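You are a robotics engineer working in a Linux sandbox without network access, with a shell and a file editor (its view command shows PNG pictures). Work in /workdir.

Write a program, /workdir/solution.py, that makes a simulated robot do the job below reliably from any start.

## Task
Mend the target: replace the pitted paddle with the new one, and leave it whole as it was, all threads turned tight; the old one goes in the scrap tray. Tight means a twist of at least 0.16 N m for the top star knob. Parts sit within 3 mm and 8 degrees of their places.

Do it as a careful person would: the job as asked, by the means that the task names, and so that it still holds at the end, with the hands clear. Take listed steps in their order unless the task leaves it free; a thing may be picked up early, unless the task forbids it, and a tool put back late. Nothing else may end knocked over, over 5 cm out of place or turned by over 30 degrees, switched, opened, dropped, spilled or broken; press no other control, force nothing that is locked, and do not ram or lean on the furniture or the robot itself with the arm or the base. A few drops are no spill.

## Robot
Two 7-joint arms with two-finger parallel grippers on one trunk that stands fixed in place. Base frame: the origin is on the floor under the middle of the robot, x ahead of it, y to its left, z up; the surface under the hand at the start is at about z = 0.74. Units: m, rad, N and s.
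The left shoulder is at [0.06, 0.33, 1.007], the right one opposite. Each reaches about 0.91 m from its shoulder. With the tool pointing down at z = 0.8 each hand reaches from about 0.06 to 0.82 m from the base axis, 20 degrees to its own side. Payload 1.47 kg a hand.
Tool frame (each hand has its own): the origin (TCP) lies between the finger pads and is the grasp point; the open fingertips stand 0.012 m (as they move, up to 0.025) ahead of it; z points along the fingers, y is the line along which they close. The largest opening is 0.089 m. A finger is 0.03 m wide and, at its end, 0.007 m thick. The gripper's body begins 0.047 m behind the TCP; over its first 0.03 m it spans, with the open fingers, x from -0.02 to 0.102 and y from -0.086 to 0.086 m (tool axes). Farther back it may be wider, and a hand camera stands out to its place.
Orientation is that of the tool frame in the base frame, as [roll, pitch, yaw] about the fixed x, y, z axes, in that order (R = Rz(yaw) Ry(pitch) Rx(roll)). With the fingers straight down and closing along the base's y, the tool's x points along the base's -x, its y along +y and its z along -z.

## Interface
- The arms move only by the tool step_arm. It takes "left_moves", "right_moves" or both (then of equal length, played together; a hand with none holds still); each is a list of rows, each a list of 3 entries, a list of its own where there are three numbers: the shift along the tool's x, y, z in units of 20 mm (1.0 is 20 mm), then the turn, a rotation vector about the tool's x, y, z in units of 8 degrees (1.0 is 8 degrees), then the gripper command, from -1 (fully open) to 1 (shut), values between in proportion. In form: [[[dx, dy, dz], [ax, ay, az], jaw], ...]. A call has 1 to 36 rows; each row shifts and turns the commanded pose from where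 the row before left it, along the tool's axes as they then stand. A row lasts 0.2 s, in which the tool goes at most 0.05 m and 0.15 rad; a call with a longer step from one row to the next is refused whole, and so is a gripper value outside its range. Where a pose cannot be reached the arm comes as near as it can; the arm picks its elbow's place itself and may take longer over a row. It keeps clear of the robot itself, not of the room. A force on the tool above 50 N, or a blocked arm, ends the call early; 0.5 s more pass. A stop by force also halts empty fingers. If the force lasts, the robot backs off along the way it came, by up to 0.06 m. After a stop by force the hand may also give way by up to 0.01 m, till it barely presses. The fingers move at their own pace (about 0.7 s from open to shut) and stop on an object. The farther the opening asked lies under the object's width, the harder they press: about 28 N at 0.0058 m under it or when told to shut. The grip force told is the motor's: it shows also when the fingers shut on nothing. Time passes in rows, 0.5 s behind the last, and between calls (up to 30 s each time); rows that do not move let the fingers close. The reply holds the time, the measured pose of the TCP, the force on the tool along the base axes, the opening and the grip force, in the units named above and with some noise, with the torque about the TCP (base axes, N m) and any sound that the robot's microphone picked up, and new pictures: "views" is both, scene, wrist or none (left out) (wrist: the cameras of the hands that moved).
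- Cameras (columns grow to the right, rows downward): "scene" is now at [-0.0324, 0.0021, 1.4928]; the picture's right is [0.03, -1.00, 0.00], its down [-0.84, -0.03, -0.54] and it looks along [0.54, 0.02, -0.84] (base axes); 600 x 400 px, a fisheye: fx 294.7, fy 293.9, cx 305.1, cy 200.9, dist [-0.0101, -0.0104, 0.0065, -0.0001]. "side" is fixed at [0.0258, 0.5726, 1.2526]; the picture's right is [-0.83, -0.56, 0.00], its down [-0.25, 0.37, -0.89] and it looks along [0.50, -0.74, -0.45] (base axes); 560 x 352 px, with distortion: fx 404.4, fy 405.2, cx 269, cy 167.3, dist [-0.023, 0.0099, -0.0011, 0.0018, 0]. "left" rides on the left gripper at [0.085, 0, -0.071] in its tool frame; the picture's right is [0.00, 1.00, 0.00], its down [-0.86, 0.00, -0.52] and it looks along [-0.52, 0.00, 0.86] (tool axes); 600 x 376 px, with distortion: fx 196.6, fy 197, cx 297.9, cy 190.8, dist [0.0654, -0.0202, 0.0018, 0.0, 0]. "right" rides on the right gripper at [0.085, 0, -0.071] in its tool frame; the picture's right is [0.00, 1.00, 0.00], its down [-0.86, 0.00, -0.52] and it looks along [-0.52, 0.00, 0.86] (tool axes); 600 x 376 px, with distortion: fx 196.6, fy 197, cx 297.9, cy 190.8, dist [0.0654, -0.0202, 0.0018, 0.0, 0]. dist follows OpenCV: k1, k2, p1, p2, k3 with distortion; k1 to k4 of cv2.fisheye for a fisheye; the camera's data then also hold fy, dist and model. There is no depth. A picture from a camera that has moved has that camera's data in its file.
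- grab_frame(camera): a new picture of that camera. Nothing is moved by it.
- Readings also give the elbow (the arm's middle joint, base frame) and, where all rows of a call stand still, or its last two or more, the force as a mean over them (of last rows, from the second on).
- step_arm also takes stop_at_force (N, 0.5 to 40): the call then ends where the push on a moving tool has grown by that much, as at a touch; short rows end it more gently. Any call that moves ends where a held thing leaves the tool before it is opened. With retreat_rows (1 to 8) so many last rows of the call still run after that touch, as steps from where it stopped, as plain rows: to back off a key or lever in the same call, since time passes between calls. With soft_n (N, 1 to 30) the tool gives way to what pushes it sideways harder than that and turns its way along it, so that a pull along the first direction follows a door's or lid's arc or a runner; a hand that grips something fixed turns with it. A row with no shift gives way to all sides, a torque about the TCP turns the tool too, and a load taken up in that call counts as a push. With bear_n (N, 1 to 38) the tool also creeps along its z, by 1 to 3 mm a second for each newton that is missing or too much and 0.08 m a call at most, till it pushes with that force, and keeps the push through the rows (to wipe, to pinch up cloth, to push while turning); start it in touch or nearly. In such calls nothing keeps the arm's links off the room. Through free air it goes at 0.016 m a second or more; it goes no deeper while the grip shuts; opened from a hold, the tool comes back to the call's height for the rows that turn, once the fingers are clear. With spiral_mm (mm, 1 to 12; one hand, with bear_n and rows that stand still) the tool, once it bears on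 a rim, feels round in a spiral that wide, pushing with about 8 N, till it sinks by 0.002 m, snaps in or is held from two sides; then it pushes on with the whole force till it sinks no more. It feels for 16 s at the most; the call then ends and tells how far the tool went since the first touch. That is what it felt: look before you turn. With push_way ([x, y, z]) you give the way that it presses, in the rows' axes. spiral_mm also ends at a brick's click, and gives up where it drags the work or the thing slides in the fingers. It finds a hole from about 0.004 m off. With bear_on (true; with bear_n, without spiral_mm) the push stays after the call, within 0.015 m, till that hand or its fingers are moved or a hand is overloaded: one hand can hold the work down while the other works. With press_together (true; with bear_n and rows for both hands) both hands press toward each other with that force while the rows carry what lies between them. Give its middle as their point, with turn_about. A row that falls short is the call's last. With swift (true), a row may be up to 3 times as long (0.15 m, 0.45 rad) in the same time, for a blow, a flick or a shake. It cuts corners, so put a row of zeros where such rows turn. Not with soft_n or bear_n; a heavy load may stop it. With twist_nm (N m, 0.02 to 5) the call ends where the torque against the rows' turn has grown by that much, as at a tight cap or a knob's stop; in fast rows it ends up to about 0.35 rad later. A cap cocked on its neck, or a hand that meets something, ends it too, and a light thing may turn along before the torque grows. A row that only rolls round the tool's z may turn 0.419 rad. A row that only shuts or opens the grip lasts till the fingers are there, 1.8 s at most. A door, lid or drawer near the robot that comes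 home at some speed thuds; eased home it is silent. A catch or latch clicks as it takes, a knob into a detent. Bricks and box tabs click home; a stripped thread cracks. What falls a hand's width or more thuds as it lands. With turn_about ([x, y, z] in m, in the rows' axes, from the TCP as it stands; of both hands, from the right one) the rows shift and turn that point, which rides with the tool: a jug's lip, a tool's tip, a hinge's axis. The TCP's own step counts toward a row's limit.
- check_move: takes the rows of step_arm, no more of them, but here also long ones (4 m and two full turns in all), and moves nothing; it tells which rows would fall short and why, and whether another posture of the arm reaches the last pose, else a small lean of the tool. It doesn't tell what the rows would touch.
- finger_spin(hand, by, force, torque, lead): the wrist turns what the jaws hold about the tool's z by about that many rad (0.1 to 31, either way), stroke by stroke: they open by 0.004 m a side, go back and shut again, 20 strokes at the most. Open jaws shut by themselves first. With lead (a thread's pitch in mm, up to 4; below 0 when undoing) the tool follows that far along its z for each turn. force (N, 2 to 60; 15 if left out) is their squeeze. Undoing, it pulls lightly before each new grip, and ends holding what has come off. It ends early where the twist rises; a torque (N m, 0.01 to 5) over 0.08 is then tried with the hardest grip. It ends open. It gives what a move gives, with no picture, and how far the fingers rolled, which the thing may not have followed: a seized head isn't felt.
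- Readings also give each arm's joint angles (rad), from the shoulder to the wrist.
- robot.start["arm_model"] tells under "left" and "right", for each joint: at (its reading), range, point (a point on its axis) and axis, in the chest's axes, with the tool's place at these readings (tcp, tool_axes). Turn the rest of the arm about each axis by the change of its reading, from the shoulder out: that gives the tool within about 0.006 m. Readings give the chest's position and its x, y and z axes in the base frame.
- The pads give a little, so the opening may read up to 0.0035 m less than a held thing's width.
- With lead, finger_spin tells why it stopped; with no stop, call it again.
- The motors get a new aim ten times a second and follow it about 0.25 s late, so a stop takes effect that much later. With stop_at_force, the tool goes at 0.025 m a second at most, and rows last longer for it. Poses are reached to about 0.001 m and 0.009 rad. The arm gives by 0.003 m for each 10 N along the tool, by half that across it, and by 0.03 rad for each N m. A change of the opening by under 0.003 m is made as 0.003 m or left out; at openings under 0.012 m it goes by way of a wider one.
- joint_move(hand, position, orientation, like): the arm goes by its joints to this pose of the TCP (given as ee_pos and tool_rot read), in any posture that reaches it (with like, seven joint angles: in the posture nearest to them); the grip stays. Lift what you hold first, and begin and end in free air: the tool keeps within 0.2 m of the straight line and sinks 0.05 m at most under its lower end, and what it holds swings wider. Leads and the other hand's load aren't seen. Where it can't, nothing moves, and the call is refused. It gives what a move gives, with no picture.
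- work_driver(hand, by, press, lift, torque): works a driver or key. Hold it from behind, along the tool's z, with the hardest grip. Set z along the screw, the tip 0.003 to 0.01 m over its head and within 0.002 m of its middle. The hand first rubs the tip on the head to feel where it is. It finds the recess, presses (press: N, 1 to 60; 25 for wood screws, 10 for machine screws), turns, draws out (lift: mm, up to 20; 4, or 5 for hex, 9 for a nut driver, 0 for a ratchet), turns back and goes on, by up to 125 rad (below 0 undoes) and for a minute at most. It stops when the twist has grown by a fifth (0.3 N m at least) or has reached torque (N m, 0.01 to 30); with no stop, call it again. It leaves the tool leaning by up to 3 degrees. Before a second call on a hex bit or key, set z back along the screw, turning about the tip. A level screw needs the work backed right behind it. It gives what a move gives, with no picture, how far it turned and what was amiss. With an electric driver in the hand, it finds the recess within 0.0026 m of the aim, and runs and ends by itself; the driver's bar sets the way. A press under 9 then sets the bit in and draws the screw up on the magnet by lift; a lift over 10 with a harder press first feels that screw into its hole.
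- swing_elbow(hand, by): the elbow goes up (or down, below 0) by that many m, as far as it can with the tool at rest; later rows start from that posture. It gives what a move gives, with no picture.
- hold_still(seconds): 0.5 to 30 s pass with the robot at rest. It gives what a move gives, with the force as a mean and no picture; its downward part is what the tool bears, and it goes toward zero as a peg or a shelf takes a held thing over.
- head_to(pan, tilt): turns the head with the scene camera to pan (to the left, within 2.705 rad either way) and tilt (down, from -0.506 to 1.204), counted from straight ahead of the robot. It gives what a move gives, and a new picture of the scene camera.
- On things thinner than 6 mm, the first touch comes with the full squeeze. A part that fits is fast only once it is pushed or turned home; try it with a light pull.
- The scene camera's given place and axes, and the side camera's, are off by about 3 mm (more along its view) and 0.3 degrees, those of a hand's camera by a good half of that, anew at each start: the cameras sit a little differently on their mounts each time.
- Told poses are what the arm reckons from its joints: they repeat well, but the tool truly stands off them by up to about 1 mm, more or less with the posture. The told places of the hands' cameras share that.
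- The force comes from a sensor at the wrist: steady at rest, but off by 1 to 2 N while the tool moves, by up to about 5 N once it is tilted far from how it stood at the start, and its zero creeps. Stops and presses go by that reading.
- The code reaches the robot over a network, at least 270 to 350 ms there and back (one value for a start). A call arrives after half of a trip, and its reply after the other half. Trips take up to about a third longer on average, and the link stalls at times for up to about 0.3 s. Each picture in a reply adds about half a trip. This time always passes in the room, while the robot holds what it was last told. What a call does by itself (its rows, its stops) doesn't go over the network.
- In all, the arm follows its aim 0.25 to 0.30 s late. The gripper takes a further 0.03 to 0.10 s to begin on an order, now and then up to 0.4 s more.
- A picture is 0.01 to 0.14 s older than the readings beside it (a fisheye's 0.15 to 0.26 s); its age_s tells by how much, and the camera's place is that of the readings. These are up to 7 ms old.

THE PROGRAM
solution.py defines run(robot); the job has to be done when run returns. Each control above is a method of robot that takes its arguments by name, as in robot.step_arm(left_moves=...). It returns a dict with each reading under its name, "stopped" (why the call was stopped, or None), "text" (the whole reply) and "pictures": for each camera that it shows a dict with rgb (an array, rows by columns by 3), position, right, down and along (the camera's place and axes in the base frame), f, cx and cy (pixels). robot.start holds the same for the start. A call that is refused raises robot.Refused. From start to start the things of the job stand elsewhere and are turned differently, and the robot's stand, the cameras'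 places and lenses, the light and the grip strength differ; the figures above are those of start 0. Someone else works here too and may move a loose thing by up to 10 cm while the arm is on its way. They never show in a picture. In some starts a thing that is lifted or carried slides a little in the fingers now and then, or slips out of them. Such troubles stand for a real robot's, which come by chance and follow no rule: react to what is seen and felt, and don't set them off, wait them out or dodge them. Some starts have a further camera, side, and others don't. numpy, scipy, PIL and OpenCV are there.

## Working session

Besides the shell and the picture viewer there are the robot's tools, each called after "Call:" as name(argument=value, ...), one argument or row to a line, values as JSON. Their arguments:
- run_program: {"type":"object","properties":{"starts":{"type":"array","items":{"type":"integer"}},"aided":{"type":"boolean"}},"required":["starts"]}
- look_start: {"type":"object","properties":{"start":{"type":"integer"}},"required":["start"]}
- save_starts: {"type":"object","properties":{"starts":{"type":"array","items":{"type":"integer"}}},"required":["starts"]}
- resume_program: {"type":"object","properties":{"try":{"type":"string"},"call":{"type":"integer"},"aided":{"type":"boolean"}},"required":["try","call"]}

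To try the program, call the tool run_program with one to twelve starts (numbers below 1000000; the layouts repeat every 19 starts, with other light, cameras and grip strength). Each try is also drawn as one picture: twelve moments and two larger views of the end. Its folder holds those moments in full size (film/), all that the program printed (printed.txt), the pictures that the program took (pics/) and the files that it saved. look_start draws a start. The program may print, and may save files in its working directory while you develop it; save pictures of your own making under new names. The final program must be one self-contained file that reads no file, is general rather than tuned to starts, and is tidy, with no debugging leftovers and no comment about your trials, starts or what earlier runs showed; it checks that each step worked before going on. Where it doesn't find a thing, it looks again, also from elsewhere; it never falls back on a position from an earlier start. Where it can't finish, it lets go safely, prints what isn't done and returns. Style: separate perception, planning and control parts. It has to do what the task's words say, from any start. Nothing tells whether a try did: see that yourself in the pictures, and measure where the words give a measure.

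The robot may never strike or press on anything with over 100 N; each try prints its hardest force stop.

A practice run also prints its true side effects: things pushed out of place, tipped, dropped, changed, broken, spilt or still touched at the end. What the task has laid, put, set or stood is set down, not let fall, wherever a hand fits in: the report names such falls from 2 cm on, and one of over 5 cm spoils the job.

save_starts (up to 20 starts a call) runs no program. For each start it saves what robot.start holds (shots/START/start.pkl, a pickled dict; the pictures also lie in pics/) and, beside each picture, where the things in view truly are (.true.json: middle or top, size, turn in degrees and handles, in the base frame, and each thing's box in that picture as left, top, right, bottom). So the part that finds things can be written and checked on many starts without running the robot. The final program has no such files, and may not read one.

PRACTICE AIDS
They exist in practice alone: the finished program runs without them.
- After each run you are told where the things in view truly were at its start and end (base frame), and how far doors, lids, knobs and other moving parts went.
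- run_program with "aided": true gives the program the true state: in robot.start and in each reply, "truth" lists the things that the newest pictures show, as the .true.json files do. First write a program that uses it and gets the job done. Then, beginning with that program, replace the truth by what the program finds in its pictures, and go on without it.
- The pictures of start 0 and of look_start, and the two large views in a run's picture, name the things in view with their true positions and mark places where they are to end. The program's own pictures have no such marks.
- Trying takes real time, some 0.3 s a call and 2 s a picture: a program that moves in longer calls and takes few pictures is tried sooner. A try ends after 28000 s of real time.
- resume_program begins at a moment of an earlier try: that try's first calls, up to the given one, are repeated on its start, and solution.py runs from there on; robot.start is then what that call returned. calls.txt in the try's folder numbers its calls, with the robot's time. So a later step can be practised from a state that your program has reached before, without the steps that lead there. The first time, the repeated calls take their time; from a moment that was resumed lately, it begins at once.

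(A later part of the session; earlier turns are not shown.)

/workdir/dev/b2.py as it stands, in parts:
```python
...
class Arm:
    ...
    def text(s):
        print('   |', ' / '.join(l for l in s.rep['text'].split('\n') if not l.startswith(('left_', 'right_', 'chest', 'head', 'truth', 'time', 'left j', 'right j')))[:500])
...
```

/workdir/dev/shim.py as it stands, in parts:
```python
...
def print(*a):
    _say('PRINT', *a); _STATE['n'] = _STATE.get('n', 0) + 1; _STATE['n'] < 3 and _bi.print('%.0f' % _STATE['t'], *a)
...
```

```bash
cd /workdir && cat src/45_scene.py src/50_planning.py
```

```text
# ============================================================================
# Perception: what is believed about the scene
# ============================================================================

FURNITURE = ("stand", "block", "tray")
BELIEVED = 0.55
STAND_SPREAD, MOUNT_SPREAD = (5, 5, 0.3, 0.05, 0.05, 3), (1.5, 1.5, 2, 0.2, 0.2, 0.2)


class Scene:
    """Where the things are, which parts are on the post, and where the table is bare."""

    def __init__(self):
        self.things, self.stack = {}, list(AS_FOUND)
        self.mount = np.eye(4)
        self.plan, self.bare, self.backdrop = None, None, None

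    def pose(self, name):
        return self.things[name].pose

    def besides(self, *names):
        return [body for name, body in self.things.items() if name not in names]

    def seat(self, name):
        return self.pose("stand") @ SEATS[name]

    def post(self, height):
        """The point on the post's axis at a height over the table."""
        return carry(self.pose("stand"), (0, 0, height))

    def on_axis(self, pose):
        return np.linalg.norm(pose[:2, 3] - self.post(0)[:2]) < 0.005

    def riders(self, stand):
        """The parts on the post, as they would be with the stand at that pose."""
        if "stand" not in self.things:
            return {part: Body(KINDS[part].shape, stand @ SEATS[part]) for part in self.stack}
        moved = stand @ inv(self.pose("stand"))
        return {part: Body(KINDS[part].shape, moved @ self.pose(part)) for part in self.stack}

    def put(self, name, pose):
        """Records a thing's pose; what is on the post goes with the stand."""
        if name == "stand":
            self.things.update(self.riders(pose))
        elif name not in FURNITURE:
            if KINDS[name].reversible and tilt(pose) > 90:
                pose = pose @ turn(X, 180)
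            self.stack = [part for part in self.stack if part != name]
            if self.on_axis(pose) and 0.04 < pose[2, 3] - TABLE < POST_TOP + KNOB_HALF and tilt(pose) < 15:
                self.stack.append(name)
        self.things[name] = Body(KINDS[name].shape, pose)

    def around(self, name, pose):
        """The other things, as they would stand if this one were at that pose."""
        if name != "stand":
            return self.besides(name)
        return self.besides(name, *self.stack) + list(self.riders(pose).values())

    def refine(self, name, pose, views, reach=1.0):
        """A pose fitted to the views from a first guess, and how well it agrees with them."""
        if name in FURNITURE:
            spread = (4 * reach, 4 * reach, 0.2, 0.05, 0.05, 4 * reach)
        elif self.on_axis(pose):
            pose = level(*self.post(pose[2, 3] - TABLE), heading(pose))
            spread = (0.7, 0.7, 2 * reach, 2, 2, 5 * reach)
        else:
            spread = np.array([3, 3, 2, 3, 3, 5]) * reach
        spans = (8, 6, 4, 3, 2, 1.5, 1.5) if reach > 1 else (4, 3, 2, 1.5, 1.5)
        results = []
        for phase in (0, 20, 40) if name == "knob" else (0,):
            guess = Guess(KINDS[name].shape, pose @ turn(Z, phase), spread)
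            fit(views, [guess], self.around(name, pose), spans)
            results.append((guess.pose, self.support(name, guess.pose, views, expected=reach <= 1)))
        return max(results, key=lambda result: result[1])

    def support(self, name, pose, views, expected):
        """From 0 to 1, how well the views bear out a thing at a pose, by its outline and its colour.

        Glare can hide the colour, so a good outline is enough where the thing is expected."""
        kind, others = KINDS[name], self.around(name, pose)
        body = Body(kind.shape, pose)
        share = agreement(views, body, others)[0]
        if name != "knob":
            share *= max(ramp(colour_match(views, body, kind.mark, others), 0.1, 0.45), 0.68 * expected)
        if name in FURNITURE or self.on_axis(pose):
            return share
        buried, afloat = self.height(body.place[None]) < 0.0045, self.height(carry(pose, kind.shape.corners)) > 0.004
        return 0.0 if buried else 0.8 * share if afloat else share

    def height(self, points):
        """The least distance of some points from the table and from what stands on it."""
        solids = [self.things[name] for name in FURNITURE if name in self.things]
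        return np.min([points[:, 2] - TABLE] + [solid.distance(points) for solid in solids])

    def confirm(self, name, views):
        """Whether the views show a thing near where it is believed to be; if so, its pose is brought up to date."""
        for reach in (1.0, 2.5):
            pose, share = self.refine(name, self.pose(name), views, reach)
            if share > BELIEVED + 0.05 * (reach > 1):
                self.put(name, pose)
                return True
        return False

    def has_left(self, name, view):
        """Whether a view shows clearly that a thing is no longer where it was."""
        _, length = agreement([view], self.things[name], self.besides(name))
        return length > 60 and self.refine(name, self.pose(name), [view])[1] < 0.45

    def candidates(self, name, views, area=WORK_AREA):
        """Poses at which the views' colours suggest the thing to be."""
        kind, riders = KINDS[name], self.stack if name == "stand" else []
        marks = [Body(kind.mark, np.eye(4))]
        marks += [Body(KINDS[part].mark, SEATS[part]) for part in riders if KINDS[part].mark.tints[0] in HUES]
        bases = [base for base in FURNITURE if KINDS[base].mark.tints[0] != kind.mark.tints[0]]
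        plan = Plan(views, self.besides(name, *bases, *riders), area)
        if name in FURNITURE or is_paddle(name):
            return plan.search(marks, kind.rests, kind.period, 6)
        return [pose for rest in kind.rests for pose in plan.search(marks, [rest], kind.period, 4)]

    def choose(self, name, poses, views):
        """Takes the pose that fits the views best, if it fits well."""
        pose, share = self.best_of(name, poses, views)
        if share <= BELIEVED + 0.1:
            return False
        if name == "stand":
            pose = max((pose, pose @ turn(Z, 180)), key=lambda stand: self.riders_seen(stand, views))
        else:
            pose, _ = max((pose, share), self.best_of(name, self.lookalikes(name, pose), views), key=lambda r: r[1])
        self.put(name, pose)
        return True

    def best_of(self, name, poses, views):
        return max((self.refine(name, pose, views, 2.5) for pose in poses), key=lambda r: r[1], default=(None, 0.0))

    def lookalikes(self, name, pose):
        """Other poses in the same place that are easily taken for this one."""
        kind = KINDS[name]
        if name in FURNITURE:
            return [pose @ turn(Z, 90 if name == "tray" else 180)]
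        if self.on_axis(pose):
            return []
        if is_paddle(name):
            return [level(*carry(pose, (hub + slide, 0, 0))[:2], 0, heading(pose) + about) @ rest
                    for about, hub in ((0, 0.0), (180, DISC_AT + DISC_RADIUS))
                    for slide in np.linspace(-0.03, 0.03, 5) for rest in kind.rests[:2]]
        return [level(*pose[:2, 3], pose[2, 3] - rest[2, 3], yaw) @ rest for rest in kind.rests
                for yaw in (range(0, kind.period, 30) if 45 < tilt(rest) < 135 else (0,))]

    def update_block(self, place, views):
        """Brings the peg block up to date, unless it is known to stand well away from a place."""
        block = self.things.get("block")
        if block is None or block.distance(place[None])[0] < 0.05 and not self.confirm("block", views):
            self.choose("block", self.candidates("block", views), views)

    def riders_seen(self, stand, views):
        """How well the views bear out the paddles on a stand at that pose; this tells its front from its back."""
        riders = self.riders(stand)
        guesses = [Guess(body.shape, body.pose, (1, 1, 1, 1, 2, 3)) for name, body in riders.items() if is_paddle(name)]
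        fit(views, guesses, spans=(3, 2))
        return sum(agreement(views, guess, [g for g in guesses if g is not guess])[0] for guess in guesses)

    def find_stand(self, views):
        """Finds the stand while the camera's place on the hand is still uncertain, by fitting both."""
        pose, _ = self.best_of("stand", self.candidates("stand", views), views)
        if pose is None:
            return False
        stand = Guess(KINDS["stand"].shape, pose, STAND_SPREAD)
        fit(views, [stand], self.around("stand", pose), mount=Guess(None, self.mount, MOUNT_SPREAD))
        return self.choose("stand", [stand.pose], views)

    def calibrate(self, views):
        """Fits the stand and its parts together with the camera's place on the hand, from views all round them."""
        stand = Guess(KINDS["stand"].shape, self.pose("stand"), STAND_SPREAD)
        parts = {name: Guess(KINDS[name].shape, self.pose(name), (4, 4, 1, 1, 2, 4)) for name in self.stack}
        mount = Guess(None, self.mount, MOUNT_SPREAD)
        fit(views, [stand, *parts.values()], self.besides("stand", *parts), (8, 6, 4, 3, 2, 1.5, 1.5), mount)
        if agreement(views, stand, parts.values())[0] < 0.8:
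            return False
        self.mount = mount.pose
        self.put("stand", stand.pose)
        for name, part in parts.items():
            self.put(name, part.pose)
        return True

    def grip_on(self, name, view, tool, grip):
        """A held part's pose in the tool's frame, fitted from how it lay there before; None if it isn't seen there."""
        results = []
        for pitch, sunk in ((0, 0), (0, 0.004), (10, 0), (-10, 0), (20, 0.003), (-20, 0.003)):
            start = tool @ shift(*grip[:3, 3] + sunk * Z) @ turn(Y, pitch) @ shift(*-grip[:3, 3]) @ grip
            for phase in (0, 20, 40) if name == "knob" else (0,):
                guess = Guess(KINDS[name].shape, start @ turn(Z, phase), (2, 0.6, 3, 0.5, 3, 3), tool)
                fit([view], [guess], self.besides(name), (5, 4, 3, 2, 1.5, 1.5))
                share = agreement([view], guess, self.besides(name))[0]
                results.append((share - 0.003 * abs(pitch) - 10 * sunk, inv(tool) @ guess.pose))
            share, best = max(results, key=lambda result: result[0])
            if share > 0.75:
                break
        return best if share > 0.45 else None

    def map_table(self, views):
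        """Finds the bare table: what has its colour and joins up with the part in front of the target."""
        self.plan = plan = Plan(views, self.besides("block", "tray"))
        plain = plan.layers("table", [TABLE])[TABLE] > 0.45
        known = plan.depth(plan.footprint(self.besides())) > -0.015
        behind = plan.grid[..., 0] > self.post(0)[0]
        patches, _ = ndimage.label(plan.depth(plain | known) > 0.012)
        self.bare = plain & (plan.depth(np.isin(patches, patches[~behind]) & (patches > 0)) > -0.018)
        self.backdrop = Backdrop(plan, behind & ~self.bare & ~known)

    def mark_clutter(self, view, held):
        """Strikes from the bare table what one more view shows to be covered."""
        pixels = view.project(self.plan.at(TABLE))
        covered = view.clear_of(self.besides("block", "tray") + [held]) * (1 - view.likeness("table"))
        self.bare &= ~ndimage.binary_opening(sample(covered, pixels) > 0.7, iterations=2)


# ============================================================================
# Planning: grasps, and places to put things
# ============================================================================

SHOULDER, SHOULDER_HEIGHT = np.array([0.06, -0.33]), 1.007
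WRIST_BACK, WRIST_ASIDE, ARM_SPAN = 0.247, 0.076, (0.112, 0.642)
REACH, NEAR_EDGE = 0.70, 0.34
TRAVEL = TABLE + POST_TOP + 0.073
ROOM, LOW_CARRY, FIRM_DEPTH = 0.024, 0.055, 0.01
LEAN_BACK, LEAN_AHEAD = 30, 50
OPENINGS = (0.018, 0), (0.009, 1.5)


def pointing_down(place, yaw):
    return level(*place, yaw) @ DOWN


def bearing(place):
    """The compass direction of a place from the right shoulder."""
    return np.degrees(np.arctan2(*(np.asarray(place)[:2] - SHOULDER)[::-1]))


def tool_yaw(tool):
    return heading(tool @ turn(Z, 90)) - 90


def wrist_yaw(tool):
    """The tool's yaw, counted so that it lies within the turn that the right wrist can make at that place."""
    middle = bearing(tool[:3, 3]) - 175
    return middle + wrap(tool_yaw(tool) - middle)


def within_reach(place):
    """The nearest place that the right hand reaches with ease."""
    out = np.array([max(place[0], 0.22), place[1]]) - SHOULDER
    return np.r_[SHOULDER + unit(out) * np.clip(np.linalg.norm(out), 0.22, REACH - 0.04), place[2]]


def overhead(tool):
    """The pose straight above this one at which the hand clears everything."""
    return shift(z=max(TRAVEL - tool[2, 3], 0)) @ tool


def reaches(tool):
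    """Whether the right arm can come down to a pose, judged by how far its wrist would be from its shoulder."""
    drawn_back = tool @ shift(z=-0.06)
    for pose in (tool, drawn_back, overhead(tool), overhead(drawn_back)):
        x, y, z = carry(inv(pose), (*SHOULDER, SHOULDER_HEIGHT))
        if not ARM_SPAN[0] < np.hypot(np.hypot(x, y) - WRIST_ASIDE, z + WRIST_BACK) < ARM_SPAN[1]:
            return False
    return True


def clearance(tool, opening, obstacles, table=True):
    """The least distance of the hand from the obstacles and the table."""
    points, hand = carry(tool, hand_skin(round(opening, 3))), Body(hand_shape(round(opening, 3)), tool)
    distances = [points[:, 2].min() - TABLE] * table + [body.distance(points).min() for body in obstacles]
    peaks = [body.peak for body in obstacles if body.shape]
    return min(distances + hand.distance(np.reshape(peaks, (-1, 3))).tolist(), default=np.inf)


def clutter_under(scene, tool, opening):
    """How much of the hand would come low over things that have no model, from 0 to 1."""
    points = carry(tool, hand_skin(round(opening, 3)))
    points = points[points[:, 2] < TABLE + 0.11]
    unknown = ~scene.bare[scene.plan.cells(points)]
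    for body in scene.things.values():
        unknown &= body.distance(points * (1, 1, 0) + (0, 0, TABLE + 0.005)) > 0.015
    weights = np.where(points[:, 2] < TABLE + 0.022, 10.0, 1.0)
    return unknown @ weights / max(weights.sum(), 1.0)


class Grasp:
    """The tool's pose in a part's frame, the part's width there, the opening to come with, and the pads' overlap.

    A makeshift grasp will do to carry the part, but not to put it on the post."""

    def __init__(self, local, girth, opening, depth, cost, makeshift=False):
        self.local, self.girth, self.opening, self.depth, self.cost = local, girth, opening, depth, cost
        self.makeshift = makeshift

    def fits(self, width):
        """Whether fingers that have shut to this width have the part between them."""
        least = min(self.girth / 2, 0.008) if self.makeshift else self.girth - 0.005
        return least < width < self.girth + 0.004

    def likeness(self, other):
        """From 0 to 1, how nearly the fingers come down in the same places."""
        distance, angle = gap(self.local, other.local)
        return np.exp(-(distance + abs(self.opening - other.opening) / 2) / 0.004 - min(angle, 180 - angle) / 15)


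def grasp_family(frame, half, girth, turns, offsets):
    """Grasps from the top of a frame in the part: at several turns, offsets along the pads, depths and openings."""
    depths = ((half + 0.003, 0), (0.011, 1.5), (0.0078, 4), (0.005, 6))
    for (yaw, cost), offset, (depth, shallow), (spare, tight) in itertools.product(turns, offsets, depths, OPENINGS):
        local = frame @ turn(Z, yaw) @ shift(offset, 0, half - depth + tip_reach(girth)) @ DOWN
        yield Grasp(local, girth, girth + spare, depth, cost + 300 * abs(offset) + shallow + tight)


def lowest_tips(kind, pose, lean):
    """The height for the fingertips that just clears what a part lies on, with the hand leaning by so much."""
    ground = max(TABLE, carry(pose, kind.shape.corners)[:, 2].min() - 0.0015)
    return ground + 0.0015 + 0.015 * np.sin(np.radians(abs(lean)))


def righting_grasps(kind, pose):
    """Grasps of a fallen round part, with the hand leaning back so that it can raise the part by leaning ahead."""
    if tilt(pose) > 135:
        yaws, girth, offset = heading(pose) + 30 + np.arange(0, 360, 60), 0.9 * kind.girth, 0.006
    else:
        top = heading(pose @ turn(Y, -90))
        yaws, girth, offset = (top, top + 180) if kind.reversible else (top,), kind.girth, 0.002 * kind.reversible
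    for yaw, lean, (spare, tight) in itertools.product(yaws, (LEAN_BACK, LEAN_BACK / 2, 0), OPENINGS):
        spot = level(*pose[:2, 3], lowest_tips(kind, pose, lean), yaw)
        tips = spot @ shift(-offset) @ turn(Y, lean) @ turn(Z, 180) @ DOWN
        cost = tight + 0.2 * (LEAN_BACK - lean)
        yield Grasp(inv(pose) @ tips @ shift(z=-tip_reach(girth)), girth, girth + spare, FIRM_DEPTH, cost)


def makeshift_grasps(name, pose):
    """Grasps that bring a part out of a tight or far place: anywhere along it, off its middle, or leaning."""
    kind = KINDS[name]
    skin = carry(pose, np.vstack([prism.skin(0.002) for prism in kind.shape.prisms]))
    turns, offsets = range(0, 360, 180 if is_paddle(name) else 15), (0, -0.006, 0.006, -0.011, 0.011)
    for point, yaw, offset, lean in itertools.product(extent(name), turns, offsets, (0, -LEAN_BACK, LEAN_BACK)):
        spot = level(*carry(pose, point)[:2], lowest_tips(kind, pose, lean), heading(pose) + yaw)
        tips = spot @ shift(offset) @ turn(Y, lean) @ DOWN
        x, y, z = carry(inv(tips), skin).T
        between = y[(np.abs(x) < 0.014) & (z < -0.002)]
        if len(between) > 20:
            girth = np.ptp(between)
            local = inv(pose) @ tips @ shift(0, between.min() + girth / 2, -tip_reach(girth))
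            cost = 20 * point[0] + 300 * abs(offset) + 0.05 * abs(lean) + 150 * girth * (not is_paddle(name))
            for spare, tight in OPENINGS:
                yield Grasp(local, girth, girth + spare, FIRM_DEPTH, cost + tight, makeshift=True)


def grasps_for(name, pose, on_post):
    kind = KINDS[name]
    if not is_paddle(name) and tilt(pose) > 45:
        return righting_grasps(kind, pose)
    offsets = (0.0,) if on_post or name == "knob" else (0.0, -0.004, 0.004, -0.008, 0.008)
    if not is_paddle(name):
        return grasp_family(np.eye(4), kind.half, kind.girth, [(yaw, 0) for yaw in range(0, 360, 15)], offsets)
    if tilt(pose) < 45:
        askew = (0,) if on_post else (0, -10, 10, -20, 20)
        turns = [(side + yaw, cost + 0.08 * abs(yaw)) for side, cost in ((180, 0), (0, 2)) for yaw in askew]
        return grasp_family(np.eye(4), kind.half, kind.girth, turns, offsets)
    frame = turn(X, -90 if pose[2, 1] > 0 else 90)
    return grasp_family(frame, HUB_RADIUS, 2 * HUB_HALF, [(180, 0), (0, 1)], offsets)


def grip_frame(scene, name):
    """A part's pose as grasps take it: on the post it is upright on the axis, and a round part stands level."""
    pose = scene.pose(name)
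    if name in scene.stack:
        return level(*scene.post(pose[2, 3] - TABLE), heading(pose))
    if not is_paddle(name) and tilt(pose) < 20:
        return level(*pose[:3, 3], heading(pose))
    return pose


def choose_grasp(scene, name, yaw, clutter, failed):
    """The best grasp that the hand has room for, unlike those that failed, or None; yaw is the hand's turn so far."""
    pose = grip_frame(scene, name)
    if name in scene.stack:
        return cheapest(scene, name, list(grasps_for(name, pose, True)), yaw, [], failed)
    families = grasps_for(name, pose, False), makeshift_grasps(name, pose)
    for family in families if len(failed) < 3 else reversed(families):
        grasps = [grasp for grasp in family if reaches(pose @ grasp.local)]
        best = cheapest(scene, name, grasps, yaw, [scene.backdrop, *clutter], failed)
        if best:
            return best
    return None


def cheapest(scene, name, grasps, yaw, unmodelled, failed):
    pose, obstacles = grip_frame(scene, name), scene.besides(name)
    for grasp in grasps:
        grasp.cost += abs(wrist_yaw(pose @ grasp.local) - yaw) / 400 + 6 * sum(map(grasp.likeness, failed))
    best, least = None, np.inf
    for grasp in sorted(grasps, key=lambda g: g.cost):
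        if grasp.cost >= least:
            break
        tool = pose @ grasp.local
        rises = (0.0,) if tilt(tool) > 168 else np.arange(0.0, 0.16, 0.02)
        room = min(clearance(shift(z=rise) @ tool, grasp.opening, obstacles) - 0.05 * rise for rise in rises)
        cost = grasp.cost + 1500 * max(0.0035 - room, 0) + 20 * clutter_under(scene, tool, grasp.opening)
        cost += 1500 * max(0.002 - clearance(tool, grasp.opening, unmodelled, table=False), 0)
        if room > 0.0008 and cost < least:
            best, least = grasp, cost
    return best


def elbow_room(scene, name):
    """For each cell of the table, the distance to the nearest thing other than the named one."""
    return scene.plan.depth(scene.bare & ~scene.plan.footprint(scene.besides(name)))


def extent(name):
    """Points along a part that need room round them."""
    return [(x, 0, 0) for x in ((0, DISC_AT / 2, DISC_AT + 0.01) if is_paddle(name) else (0,))]


def needs_righting(name, grip):
    """Whether a round part is held otherwise than from its top."""
    return not is_paddle(name) and tilt(grip) < 150


def uprightness(kind, pose):
    return abs(pose[2, 2]) if kind.reversible else pose[2, 2]


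def resting(name, grip):
    """The pose on the table that suits a held part: one that rights it, else one that keeps the hand most upright."""
    kind = KINDS[name]
    if needs_righting(name, grip):
        plumb, leaning = (turn(Y, -lean) @ turn(Z, 180) @ DOWN for lean in (0, LEAN_AHEAD))
        tool = leaning if uprightness(kind, leaning @ grip) > uprightness(kind, plumb @ grip) + 0.2 else plumb
        pose = tool @ grip
        lowest = min(carry(pose, kind.shape.corners)[:, 2].min(), carry(tool, hand_skin(kind.girth))[:, 2].min())
        return shift(*-pose[:2, 3], TABLE - lowest) @ pose
    rests = kind.rests[:2] if is_paddle(name) else kind.rests[:1]
    flips = (0, 180) if kind.reversible else (0,)
    return max((rest @ turn(X, flip) for rest in rests for flip in flips), key=lambda pose: tilt(pose @ inv(grip)))


def choose_spot(scene, name, grip, opening, yaw):
    """A free place near the stand to set a held part down: the part's pose there, or None."""
    room, rest = elbow_room(scene, name), resting(name, grip)
    places = scene.plan.grid[::4, ::4].reshape(-1, 2)
    out = np.linalg.norm(places - SHOULDER, axis=1)
    places = places[(room[scene.plan.cells(places)] > ROOM) & (out > 0.24) & (out < REACH - 0.03)]
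    options = []
    for turned in range(0, 360, 30):
        pose = turn(Z, turned) @ rest
        free = np.min([room[scene.plan.cells(places + spot[:2])] for spot in carry(pose, extent(name))], 0)
        from_post = places - scene.post(0)[:2]
        cost = np.linalg.norm(from_post, axis=1) - 6 * np.minimum(free, 0.05)
        cost += 0.7 * np.maximum(from_post[:, 0], 0) + 2 * np.maximum(NEAR_EDGE - places[:, 0], 0)
        cost += abs(wrist_yaw(shift(*scene.post(0)) @ pose @ inv(grip)) - yaw) / 3000
        if needs_righting(name, grip):
            cost += 0.5 * np.abs(unit(places - SHOULDER) @ (pose @ inv(grip))[:2, 2] - 0.2)
        options += [(cost[i], shift(*places[i]) @ pose) for i in np.flatnonzero(free > ROOM)]
    for _, pose in sorted(options, key=lambda option: option[0]):
        tool = pose @ inv(grip)
        if (reaches(tool) and clearance(tool, opening, [scene.backdrop, *scene.besides(name)], table=False) > 0.015
                and clutter_under(scene, tool, opening) < 0.15):
            return pose
    return None


def short_carry(scene, name, tool, opening):
    """The shortest shift, made low over the table, that gives a gripped part room all round; or None."""
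    room, points = elbow_room(scene, name), carry(scene.pose(name), extent(name))
    obstacles = [scene.backdrop, *scene.besides(name)]
    for step in sorted(np.mgrid[-0.2:0.2:0.01, -0.2:0.2:0.01, 0:1].reshape(3, -1).T, key=np.linalg.norm):
        if room[scene.plan.cells(points + step)].min() > ROOM + 0.01 and all(
                clearance(shift(*share * step + LOW_CARRY * Z) @ tool, opening, obstacles) > 0.005
                for share in np.linspace(0, 1, 6)):
            return shift(*step)
    return None


def spot_is_free(scene, name, pose):
    return elbow_room(scene, name)[scene.plan.cells(carry(pose, extent(name)))].min() > ROOM - 0.006


def spot_in_tray(scene, name, grip):
    """A pose in the middle of the tray, turned so that the hand need not reach far."""
    middle = scene.things["tray"].place
    pose = level(*middle[:2], TRAY_FLOOR, bearing(middle)) @ resting(name, grip)
    return shift(*-pose[:2, :3] @ KINDS[name].shape.middle) @ pose
```

```bash
cd /workdir && ls runs/034_start214 && cat runs/034_start214/printed.txt && wc -l runs/034_start214/calls.txt && head -5 runs/034_start214/calls.txt && cat dev/shim.py
```

```text
calls.txt
film
film.png
pics
printed.txt
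solution.py
Trying to put back the sleeve: the fingers did not get hold of the upper sleeve
Trying to screw the knob on tight: the knob does not go down the post
Trying to screw the knob on tight: the knob does not come off
Trying to screw the knob on tight: the knob does not come off
Trying to screw the knob on tight: the knob does not come off
Trying to screw the knob on tight: the knob does not come off
Trying to screw the knob on tight: the knob does not come off
371 runs/034_start214/calls.txt
1 1.7 s joint_move
2 3.4 s joint_move
3 4.5 s step_arm
4 4.9 s grab_frame
5 8.5 s step_arm


# ---------------- dev shim (never in the final file) ----------------
import pickle as _pk, traceback as _tb, time as _tm, sys as _sys, builtins as _bi
np.set_printoptions(precision=4, suppress=True, linewidth=220)
_LOG = open('trace.txt', 'w', buffering=1); _STATE = {'t': 0.0, 'truth': {}}
def _say(*a): _bi.print('%6.1f' % _STATE['t'], *a, file=_LOG)
def print(*a):
    _say('PRINT', *a); _STATE['n'] = _STATE.get('n', 0) + 1; _STATE['n'] < 3 and _bi.print('%.0f' % _STATE['t'], *a)
_RESUME = None
class _Rec:
    def __init__(s, r):
        s._r = r; s.start = r.start; s.Refused = r.Refused; s._f = open('rec.pkl', 'wb'); _pk.dump(('start', {}, r.start), s._f); s._n = 0
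        s._old = []
        if _RESUME:
            f = open('/workdir/runs/%s/rec.pkl' % _RESUME[0], 'rb'); s._old = [_pk.load(f) for _ in range(_RESUME[1] + 1)]
            s.start = s._old[0][2]; s._f = open('rec.pkl', 'wb'); _pk.dump(s._old[0], s._f)
    def __getattr__(s, name):
        def call(**kw):
            s._n += 1
            try:
                if s._n < len(s._old):
                    assert s._old[s._n][0] == name, (s._n, name); rep = s._old[s._n][2]
                    if isinstance(rep, str): raise s.Refused(rep)
                else: rep = getattr(s._r, name)(**kw)
            except s.Refused as e:
                _pk.dump((name, kw, str(e)), s._f); _say('REFUSED', name, e); raise
            _pk.dump((name, kw, rep), s._f); s._f.flush()
            _STATE['t'] = rep.get('time_s', _STATE['t'])
            if name == 'grab_frame':
                _STATE['truth'] = [t for t in rep.get('truth', []) if 'centre' in t and 'yaw' in t]
            else:
                h = 'left' if 'left_moves' in kw or kw.get('hand') == 'left' else 'right'
                who = [f.name for f in _tb.extract_stack()[:-1] if f.name not in ('call', 'follow', 'run', 'attempt', 'do', '<lambda>', '<module>', 'run_path', '_run_code', '_run_module_code', '_run_module_as_main', 'wrapped', '_main')][-3:]
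                opts = {k: v for k, v in kw.items() if not k.endswith('moves') and k not in ('push_way', 'position', 'orientation', 'like', 'hand')}
                extra = ' / '.join(l for l in rep['text'].split('\n') if not l.startswith(('left_', 'right_', 'chest', 'head', 'truth', 'time', 'left j', 'right j')))
                _say('#%d' % s._n, '.'.join(who), h[0], len(kw.get(h + '_moves', [])), opts or '', np.array(rep[h + '_ee_pos']), 'F', rep[h + '_contact_force'], 'Tz', rep[h + '_ft_torque'][2], 'w', rep[h + '_grip_width'], extra[:130].replace('stopped in row', 'STOP').replace('the force on the tool changed by as much as was asked; the commanded pose now lies on', 'force'))
            return rep
        return call
_NAMES = {'stand': 'target stand', 'block': 'wooden peg block', 'tray': 'scrap tray', 'knob': 'top star knob', 'upper sleeve': 'brass sleeve', 'lower sleeve': 'brass sleeve'}
def _err(name, pose):
    c = carry(pose, (0.0405, 0, 0) if is_paddle(name) else (0, 0, {'stand': 0.086, 'block': 0.025, 'tray': 0.015}.get(name, 0)))
    T = [t for t in _STATE['truth'] if t['name'] == _NAMES.get(name, name)]
    if not T: return 'at %s yaw %.1f tilt %.1f' % (pose[:3, 3], heading(pose), tilt(pose))
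    t = min(T, key=lambda t: np.linalg.norm(c - t['centre']))
    return 'at %s err %s yaw %.1f/%.0f tilt %.1f/%.0f' % (pose[:3, 3].round(3), ((c - t['centre']) * 1000).round(1), heading(pose), t['yaw'], tilt(pose), t['tilt'])
def _hook(cls, meth, after):
    f = getattr(cls, meth)
    def wrapped(*a, **k):
        r = f(*a, **k); after(r, *a); return r
    setattr(cls, meth, wrapped)
_hook(Scene, 'refine', lambda r, s, name, pose, views, *x: _say('   refine', name, len(views), '%.2f' % r[1], _err(name, r[0])))
_hook(Scene, 'calibrate', lambda r, s, v: _say('   calibrate', r, untwist(s.mount) * [1e3, 1e3, 1e3, 1, 1, 1], *['\n          %s %s' % (n, _err(n, s.pose(n))) for n in ['stand'] + s.stack]))
_hook(Scene, 'grip_on', lambda r, s, name, view, tool, grip: _say('   grip_on', name, 'NONE' if r is None else 'change %s share %.2f %s' % (np.r_[(r - grip)[:3, 3] * 1000, untwist(r @ inv(grip))[3:]].round(1), agreement([view], Body(KINDS[name].shape, tool @ r), s.besides(name))[0], _err(name, tool @ r))))
_hook(Job, 'planned_grasp', lambda r, s, name, cl=None: _say('   grasp', name, 'clutter %.4f' % clearance(r, s.grasp.opening, cl, False) if cl else '', 'back %.3f' % clearance(r, s.grasp.opening, [s.scene.backdrop], False), 'cost %.1f open %.3f%s' % (s.grasp.cost, s.grasp.opening, ' MAKESHIFT lean %.0f' % (180 - tilt(r)) if s.grasp.makeshift else ''), s.grasp.local[:3, 3], 'yaw %.0f' % wrist_yaw(r), 'room %.4f' % clearance(r, s.grasp.opening, s.scene.besides(name))))
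_hook(Arm, 'follow', lambda r, s, *a: _say('      off', (untwist(inv(s.aim) @ s.pose)[3:]).round(1), ((s.place - s.aim[:3, 3]) * 1000).round(1)))
_hook(Job, 'attempt', lambda r, s, title, step: _say('=====', title, r))
_CASES = open('cases.pkl', 'wb')
def _case(cls, meth):
    f = getattr(cls, meth)
    def wrapped(s, *a):
        state = ({n: b.pose for n, b in s.things.items()}, list(s.stack), s.mount)
        enc = lambda x: ('view', x.n, x.pose) if isinstance(x, View) else [enc(y) for y in x] if isinstance(x, list) else x
        r = f(s, *a); _pk.dump((meth, [enc(x) for x in a], state, r), _CASES); _CASES.flush(); return r
    setattr(cls, meth, wrapped)
_case(Scene, 'refine'); _case(Scene, 'grip_on')
_hook(Job, 'view', lambda r, s: setattr(r, 'n', s.robot._n))
_main = run
def run(robot):
    t0 = _tm.process_time()
    try: _main(_Rec(robot))
    except Exception: _say('CRASH', _tb.format_exc()); _bi.print('CRASH')
    _say('END cpu %.0f' % (_tm.process_time() - t0))
```

```bash
cd /workdir && sed -n 235,371p runs/034_start214/calls.txt | paste - - - - | column -t; ls runs/034_start214/pics | tail -30; ls runs/034_start214/film
```

```text
314_right.json
314_right.png
329_right.json
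329_right.png
332_right.json
332_right.png
334_right.json
334_right.png
350_right.json
350_right.png
352_right.json
352_right.png
354_right.json
354_right.png
365_right.json
365_right.png
367_right.json
367_right.png
369_right.json
369_right.png
379_right.json
379_right.png
415_right.json
415_right.png
417_right.json
417_right.png
419_right.json
419_right.png
421_right.json
421_right.png
00_0s.png
01_51s.png
02_80s.png
03_122s.png
04_157s.png
05_219s.png
06_275s.png
07_384s.png
08_476s.png
09_657s.png
10_774s.png
11_901s.pngbash: column: command not found
```

View /workdir/runs/034_start214/film.png

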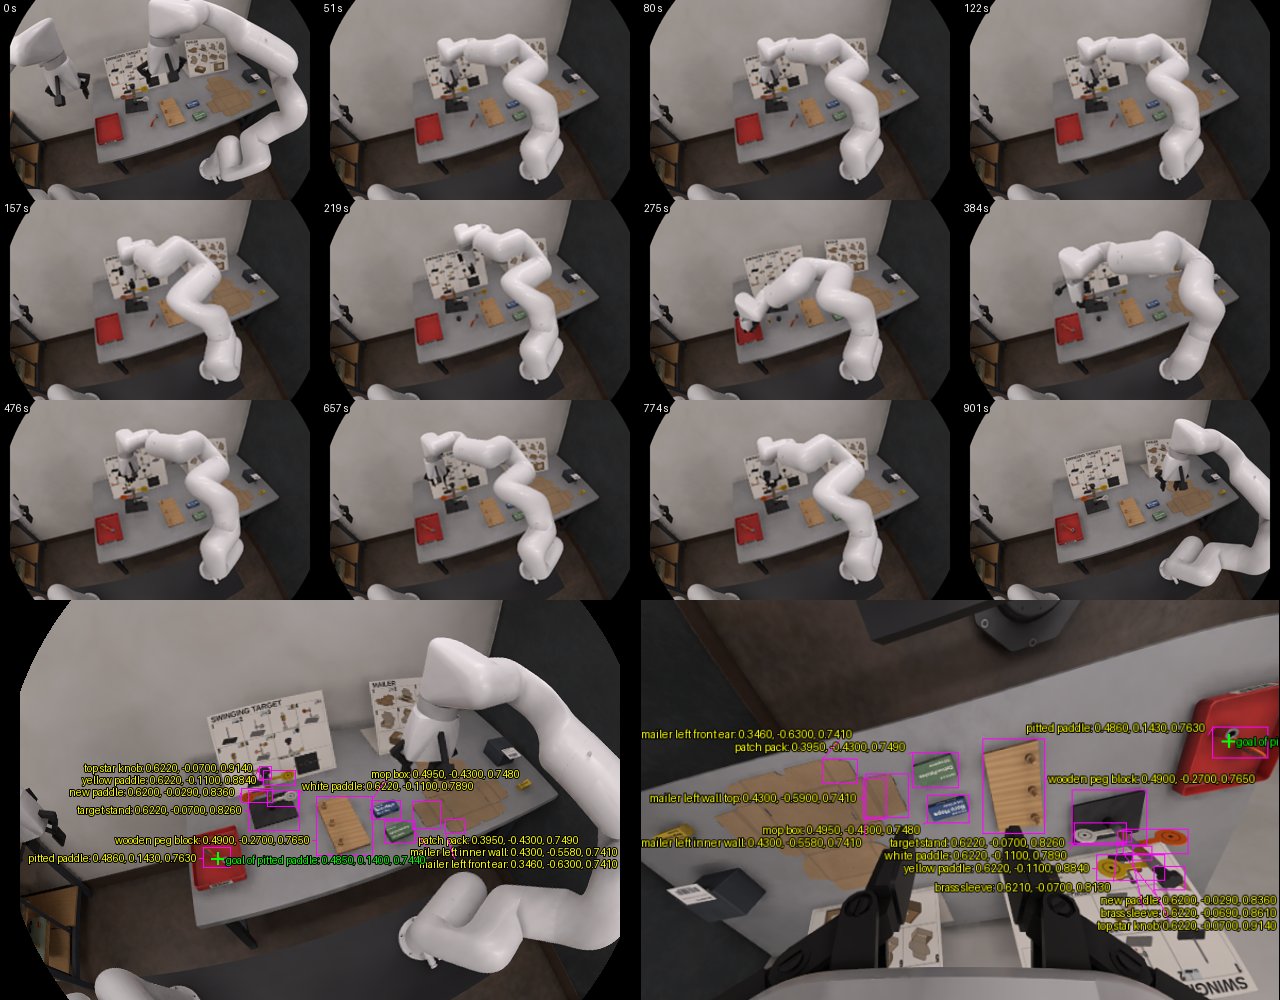

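```bash
cd /workdir && sed -n 225,371p runs/034_start214/calls.txt | sed 's/ s step_arm//; s/ s grab_frame/ G/' | paste - - - - - - - - ; ls runs/034_start214/pics | grep png | tr '\n' ' '
```

```text
225 531.3	226 532.7	227 533.1 G	228 535.0	229 535.4 G	230 541.9	231 542.4 G	232 544.1
233 546.4	234 548.0	235 549.0	236 550.6	237 551.7	238 556.4	239 557.8	240 559.4
241 560.5	242 561.8	243 562.9	244 565.6	245 573.0	246 573.4 G	247 575.4	248 575.8 G
249 582.8	250 583.1 G	251 584.7	252 587.0	253 589.0	254 590.1	255 591.8	256 592.9
257 597.8	258 599.2	259 600.7	260 601.8	261 603.0	262 604.1	263 606.8	264 614.1
265 614.6 G	266 616.5	267 616.9 G	268 623.2	269 623.7 G	270 625.3	271 627.6	272 629.1
273 630.2	274 631.8	275 632.9	276 638.0	277 639.4	278 640.9	279 642.0	280 643.5
281 644.5	282 647.2	283 655.0	284 655.3 G	285 657.2	286 657.6 G	287 663.6	288 664.0 G
289 665.5	290 667.8	291 669.0	292 670.1	293 671.8	294 672.8	295 678.2	296 679.8
297 681.4	298 682.5	299 683.8	300 684.9	301 687.6	302 694.9	303 695.3 G	304 697.3
305 697.8 G	306 703.2	307 703.6 G	308 705.2	309 707.2	310 708.8	311 710.2	312 711.7
313 712.8	314 714.3	315 715.5	316 718.2	317 719.6	318 720.0 G	319 722.0	320 722.4 G
321 728.0	322 728.4 G	323 729.9	324 732.2	325 733.6	326 734.7	327 736.6	328 737.8
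329 739.2	330 740.3	331 740.6 G	332 743.0	333 744.5	334 746.0	335 764.1	336 765.4
337 773.5	338 778.5	339 784.2	340 789.6	341 795.7	342 801.5	343 807.2	344 812.4
345 818.1	346 824.0	347 830.1	348 835.6	349 842.6	350 847.3	351 856.2	352 860.9
353 863.2	354 866.5	355 869.5	356 871.1	357 872.8	358 874.5	359 876.3	360 878.0
361 879.3	362 881.0	363 883.1	364 883.5 G	365 886.0	366 886.3 G	367 890.0	368 890.4 G
369 894.0	370 894.5 G	371 901.2					
000_left.png 000_right.png 000_scene.png 000_side.png 004_right.png 007_right.png 010_right.png 012_right.png 015_right.png 017_right.png 020_right.png 023_right.png 081_right.png 089_right.png 093_right.png 101_right.png 109_right.png 113_right.png 121_right.png 129_right.png 132_right.png 140_right.png 148_right.png 150_right.png 152_right.png 155_right.png 162_right.png 173_right.png 177_right.png 179_right.png 181_right.png 191_right.png 194_right.png 196_right.png 198_right.png 206_right.png 214_right.png 218_right.png 220_right.png 222_right.png 230_right.png 236_right.png 241_right.png 243_right.png 245_right.png 253_right.png 269_right.png 271_right.png 273_right.png 289_right.png 291_right.png 293_right.png 309_right.png 311_right.png 314_right.png 329_right.png 332_right.png 334_right.png 350_right.png 352_right.png 354_right.png 365_right.png 367_right.png 369_right.png 379_right.png 415_right.png 417_right.png 419_right.png 421_right.png 
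```

```bash
cd /workdir && sed -n 170,232p runs/034_start214/calls.txt | sed 's/ s step_arm//; s/ s grab_frame/ G/' | paste - - - - - - - - ; grep -n grab_frame runs/034_start214/calls.txt | awk '{print $1}' | cut -d: -f1 | tr '\n' ' '; cat runs/034_start214/pics/253_right.json; cat dev/pv.py | head -40
```

```text
170 388.0 G	171 389.7	172 391.2	173 393.1	174 394.4	175 403.4	176 404.8	177 405.1 G
178 406.9	179 408.4	180 410.0	181 410.4 G	182 418.6	183 419.1 G	184 421.4	185 421.8 G
186 423.8	187 426.3	188 427.8	189 429.8	190 432.0	191 433.8	192 434.2 G	193 435.9
194 437.2	195 438.7	196 446.6	197 447.9	198 448.4 G	199 450.0	200 451.5	201 453.0
202 453.4 G	203 456.1	204 456.5 G	205 458.9	206 459.2 G	207 461.2	208 463.8	209 465.2
210 467.1	211 469.4	212 476.3	213 476.6 G	214 479.4	215 480.6	216 482.0	217 497.2
218 498.6	219 505.4	220 506.8	221 524.2	222 525.7	223 527.4	224 528.5	225 531.3
226 532.7	227 533.1 G	228 535.0	229 535.4 G	230 541.9	231 542.4 G	232 544.1	
4 6 8 10 12 14 16 18 60 67 70 77 84 87 94 101 104 111 118 120 122 124 131 140 144 146 148 157 159 161 163 170 177 181 183 185 192 198 202 204 206 213 227 229 231 246 248 250 265 267 269 284 286 288 303 305 307 318 320 322 331 364 366 368 370 {"position": [0.5367, -0.082, 1.0553], "right": [-0.1719, 0.9851, 0.002], "down": [0.8435, 0.146, 0.5169], "along": [0.5089, 0.0905, -0.8561], "f": 196.6, "cx": 297.9, "cy": 190.8, "fy": 197.0, "dist": [0.0654, -0.0202, 0.0018, 0.0, 0], "model": "radial", "age_s": 0.028}import pickle, glob, json, sys, os, time
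from PIL import Image
for f in sorted(glob.glob('/workdir/src/*.py')):
    exec(compile(open(f).read(), f, 'exec'), globals())
np.set_printoptions(precision=3, suppress=True, linewidth=200)
def tool_of(st, h):
    T = np.eye(4); T[:3, :3] = Rotation.from_euler('xyz', st[h + '_tool_rot']).as_matrix(); T[:3, 3] = st[h + '_ee_pos']; return T
def mkview(pic, st, c, mount=np.eye(4)):
    v = View(pic, mount, Body(hand_shape(st[c + '_grip_width']), tool_of(st, c)))
    v.cam = c; return v
def old_log(d):
    out = []
    for e in pickle.load(open(d + '/log.pkl', 'rb')):
        v = mkview(e['pictures'][e['cam']], e['state'], e['cam']); v.tag = e['tag']; v.truth = e.get('truth', []); out.append(v)
    return out
def start_views(n):
    s = pickle.load(open(f'/workdir/shots/{n}/start.pkl', 'rb'))
    return {c: mkview(p, s, c) for c, p in s['pictures'].items()}
def draw(view, bodies, crop=None, sc=4, pad=12, others=(), size=None):
    E = [Edges(view, b, [o for o in bodies if o is not b] + list(others), 2) for b in bodies]
    px = np.vstack([e.pixels for e in E])
    if crop is None:
        c = view.project(np.vstack([carry(b.pose, b.shape.corners) for b in bodies])); c = c[c[:, 0] > -999]
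        crop = np.r_[np.clip(c.min(0) - pad, 0, [590, 366]), np.maximum(c.max(0) + pad, 10)].astype(int) if len(c) else (0, 0, 600, 376)
    x0, y0, x1, y1 = crop
    if size: sc = size / max(min(x1, 600) - x0, min(y1, 400) - y0)
    im = cv2.resize(np.clip(view.rgb[y0:y1, x0:x1], 0, 255).astype(np.uint8), None, fx=sc, fy=sc, interpolation=cv2.INTER_CUBIC)
    for q in px:
        c = ((q - (x0, y0) + 0.5) * sc - 0.5)
        cv2.circle(im, (int(round(c[0])), int(round(c[1]))), 1 if sc > 2.5 else 0, (0, 255, 0), -1)
    return im
def label(im, text):
    im = np.ascontiguousarray(im); cv2.putText(im, text, (2, 12), cv2.FONT_HERSHEY_SIMPLEX, 0.42, (255, 255, 0), 1); return im
def sheet(ims, cols, name='/workdir/pics/m.png'):
    w = max(i.shape[1] for i in ims); h = max(i.shape[0] for i in ims)
    W = np.zeros((h * ((len(ims) + cols - 1) // cols), w * min(cols, len(ims)), 3), np.uint8)
    for k, i in enumerate(ims): W[(k // cols) * h:(k // cols) * h + i.shape[0], (k % cols) * w:(k % cols) * w + i.shape[1]] = i
    Image.fromarray(W).save(name); print(W.shape)
def truth_bodies(T):
    out = {}
```

```bash
cd /workdir && python3 - <<'E'
from PIL import Image, ImageDraw
ims=[]
for n in (241,243,245,253,269,271,273,289,369):
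    im=Image.open(f'runs/034_start214/pics/{n}_right.png').convert('RGB').crop((190,110,410,300)).resize((440,380),Image.BICUBIC)
    ImageDraw.Draw(im).text((3,3),str(n),fill=(255,255,0)); ims.append(im)
W=Image.new('RGB',(1320,1140))
for k,i in enumerate(ims): W.paste(i,((k%3)*440,(k//3)*380))
W.save('pics/m.png')
E
```

```text
(no output)
```

View /workdir/pics/m.png

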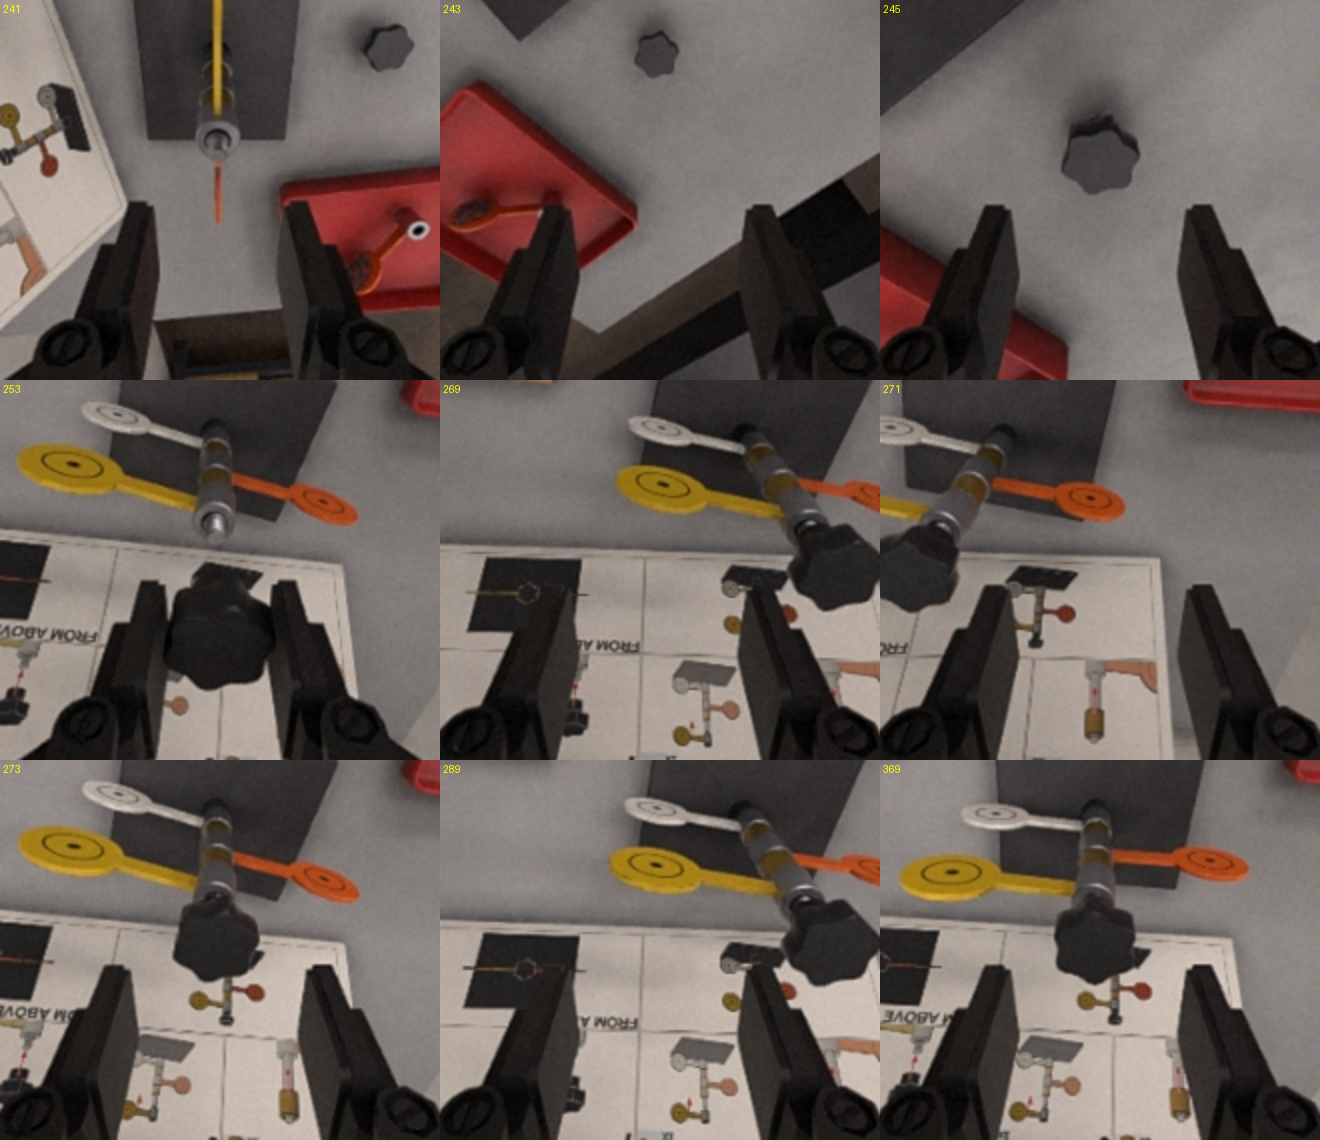

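```bash
cd /workdir && cat > solution.py <<'E'
import numpy as np
def show(r, tag):
    print(tag, r['time_s'], r['right_ee_pos'], r['right_tool_rot'], 'F', r['right_contact_force'], 'T', r['right_ft_torque'], 'w', r['right_grip_width'], r.get('stopped'))
def truth(robot):
    r = robot.grab_frame(camera='right')
    for t in r.get('truth', []):
        if any(k in t['name'] for k in ('knob', 'stand', 'yellow')): print('   ', {k: v for k, v in t.items() if k != 'box'})
def run(robot):
    print(robot.start['text'][:300])
    show(robot.start, 'start')
    truth(robot)
E
```

```text
(no output)
```

Call:
resume_program(
  try="034_start214",
  call=216,
  aided=true,
)

```text
start 214: the program ran to its end; ended at 483 s after 1 calls; force stops 0; side effects: tree knob is still touched; picture: runs/036_start214/film.png
truly, at the start (base frame, m): target stand middle [0.621, -0.069, 0.826], turned -98.0 degrees; white paddle middle [0.615, -0.109, 0.789], turned -98.0 degrees; brass sleeve middle [0.621, -0.069, 0.813], turned -98.0 degrees; new paddle middle [0.453, -0.145, 0.759], turned 136.0 degrees; brass sleeve middle [0.621, -0.069, 0.861], turned -98.0 degrees; yellow paddle middle [0.615, -0.109, 0.884], turned -98.0 degrees; top star knob middle [0.621, -0.069, 0.914], turned -98.0 degrees; pitted paddle middle [0.626, -0.029, 0.836], turned 82.0 degrees; scrap tray top [0.485, 0.14, 0.744], turned -90.0 degrees; wooden peg block middle [0.49, -0.27, 0.765], turned -90.0 degrees
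truly, at the end (base frame, m): target stand middle [0.621, -0.069, 0.826], turned -98.0 degrees; white paddle middle [0.615, -0.109, 0.789], turned -98.0 degrees; brass sleeve middle [0.621, -0.069, 0.813], turned -97.0 degrees; new paddle middle [0.626, -0.029, 0.837], turned 83.0 degrees; brass sleeve middle [0.621, -0.069, 0.861], turned 30.0 degrees; yellow paddle middle [0.616, -0.109, 0.884], turned -97.0 degrees; top star knob middle [0.624, -0.069, 0.927], turned -155.0 degrees; pitted paddle middle [0.486, 0.143, 0.763], turned 48.0 degrees; scrap tray top [0.485, 0.14, 0.744], turned -90.0 degrees; target leaflet middle [0.832, -0.134, 0.873], turned -87.0 degrees; wooden peg block middle [0.49, -0.27, 0.765], turned -90.0 degrees; scrap tray middle [0.485, 0.14, 0.755], turned -90.0 degrees; mop box middle [0.495, -0.43, 0.748], turned -86.0 degrees
truly, parts that move: mailer left inner wall turns from 90 (shut) to 0 (open) degrees: 0 at the start, 0 to 0 on the way, 0 at the end; mailer left wall top turns from 90 (shut) to 0 (open) degrees: 0 at the start, 0 to 0 on the way, 0 at the end; mailer left front ear turns from 90 (shut) to 0 (open) degrees: -0 at the start, -0 to -0 on the way, -0 at the end; mailer left back ear turns from 90 (shut) to 0 (open) degrees: 0 at the start, 0 to 0 on the way, 0 at the end; mailer left lid wing turns from 90 (shut) to 0 (open) degrees: 0 at the start, 0 to 0 on the way, 0 at the end
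time_s: 482.0
left_ee_pos: [0.38, 0.4798, 1.1202]
left_tool_rot: [3.14, 0.004, 3.14]
left_contact_force: [0.0, 0.4, -0.3]
left_ft_torque: [-0.05, 0.0, 0.0]
left_grip_width: 0.0889
left_gripper_force: 0.1
left_joint angles: [0.892, -0.782, -0.815, 1.96, -0.55, 1.745, -3.005]
left_elbow: [-0.024, 0.49
start 482.0 [0.6226, -0.0695, 0.9485] [3.14, 0.124, -2.971] F [0.2, -0.3, 0.7] T [0.04, 0.07, 0.01] w 0.0328 stopped in row 2 (right hand): the force on the tool changed by as much as was asked; the commanded pose now lies on the row's line, as far along as the tool got
    {'name': 'target stand', 'centre': [0.621, -0.069, 0.826], 'size': [0.15, 0.12, 0.172], 'yaw': -98.0, 'tilt': 0, 'foot_top_z': [0.74, 0.912]}
    {'name': 'yellow paddle', 'centre': [0.615, -0.109, 0.884], 'size': [0.1, 0.02, 0.045], 'yaw': -97.0, 'tilt': 3, 'foot_top_z': [0.859, 0.908]}
    {'name': 'top star knob', 'centre': [0.624, -0.069, 0.927], 'size': [0.034, 0.034, 0.028], 'yaw': -155.0, 'tilt': 7, 'foot_top_z': [0.91, 0.943]}
```

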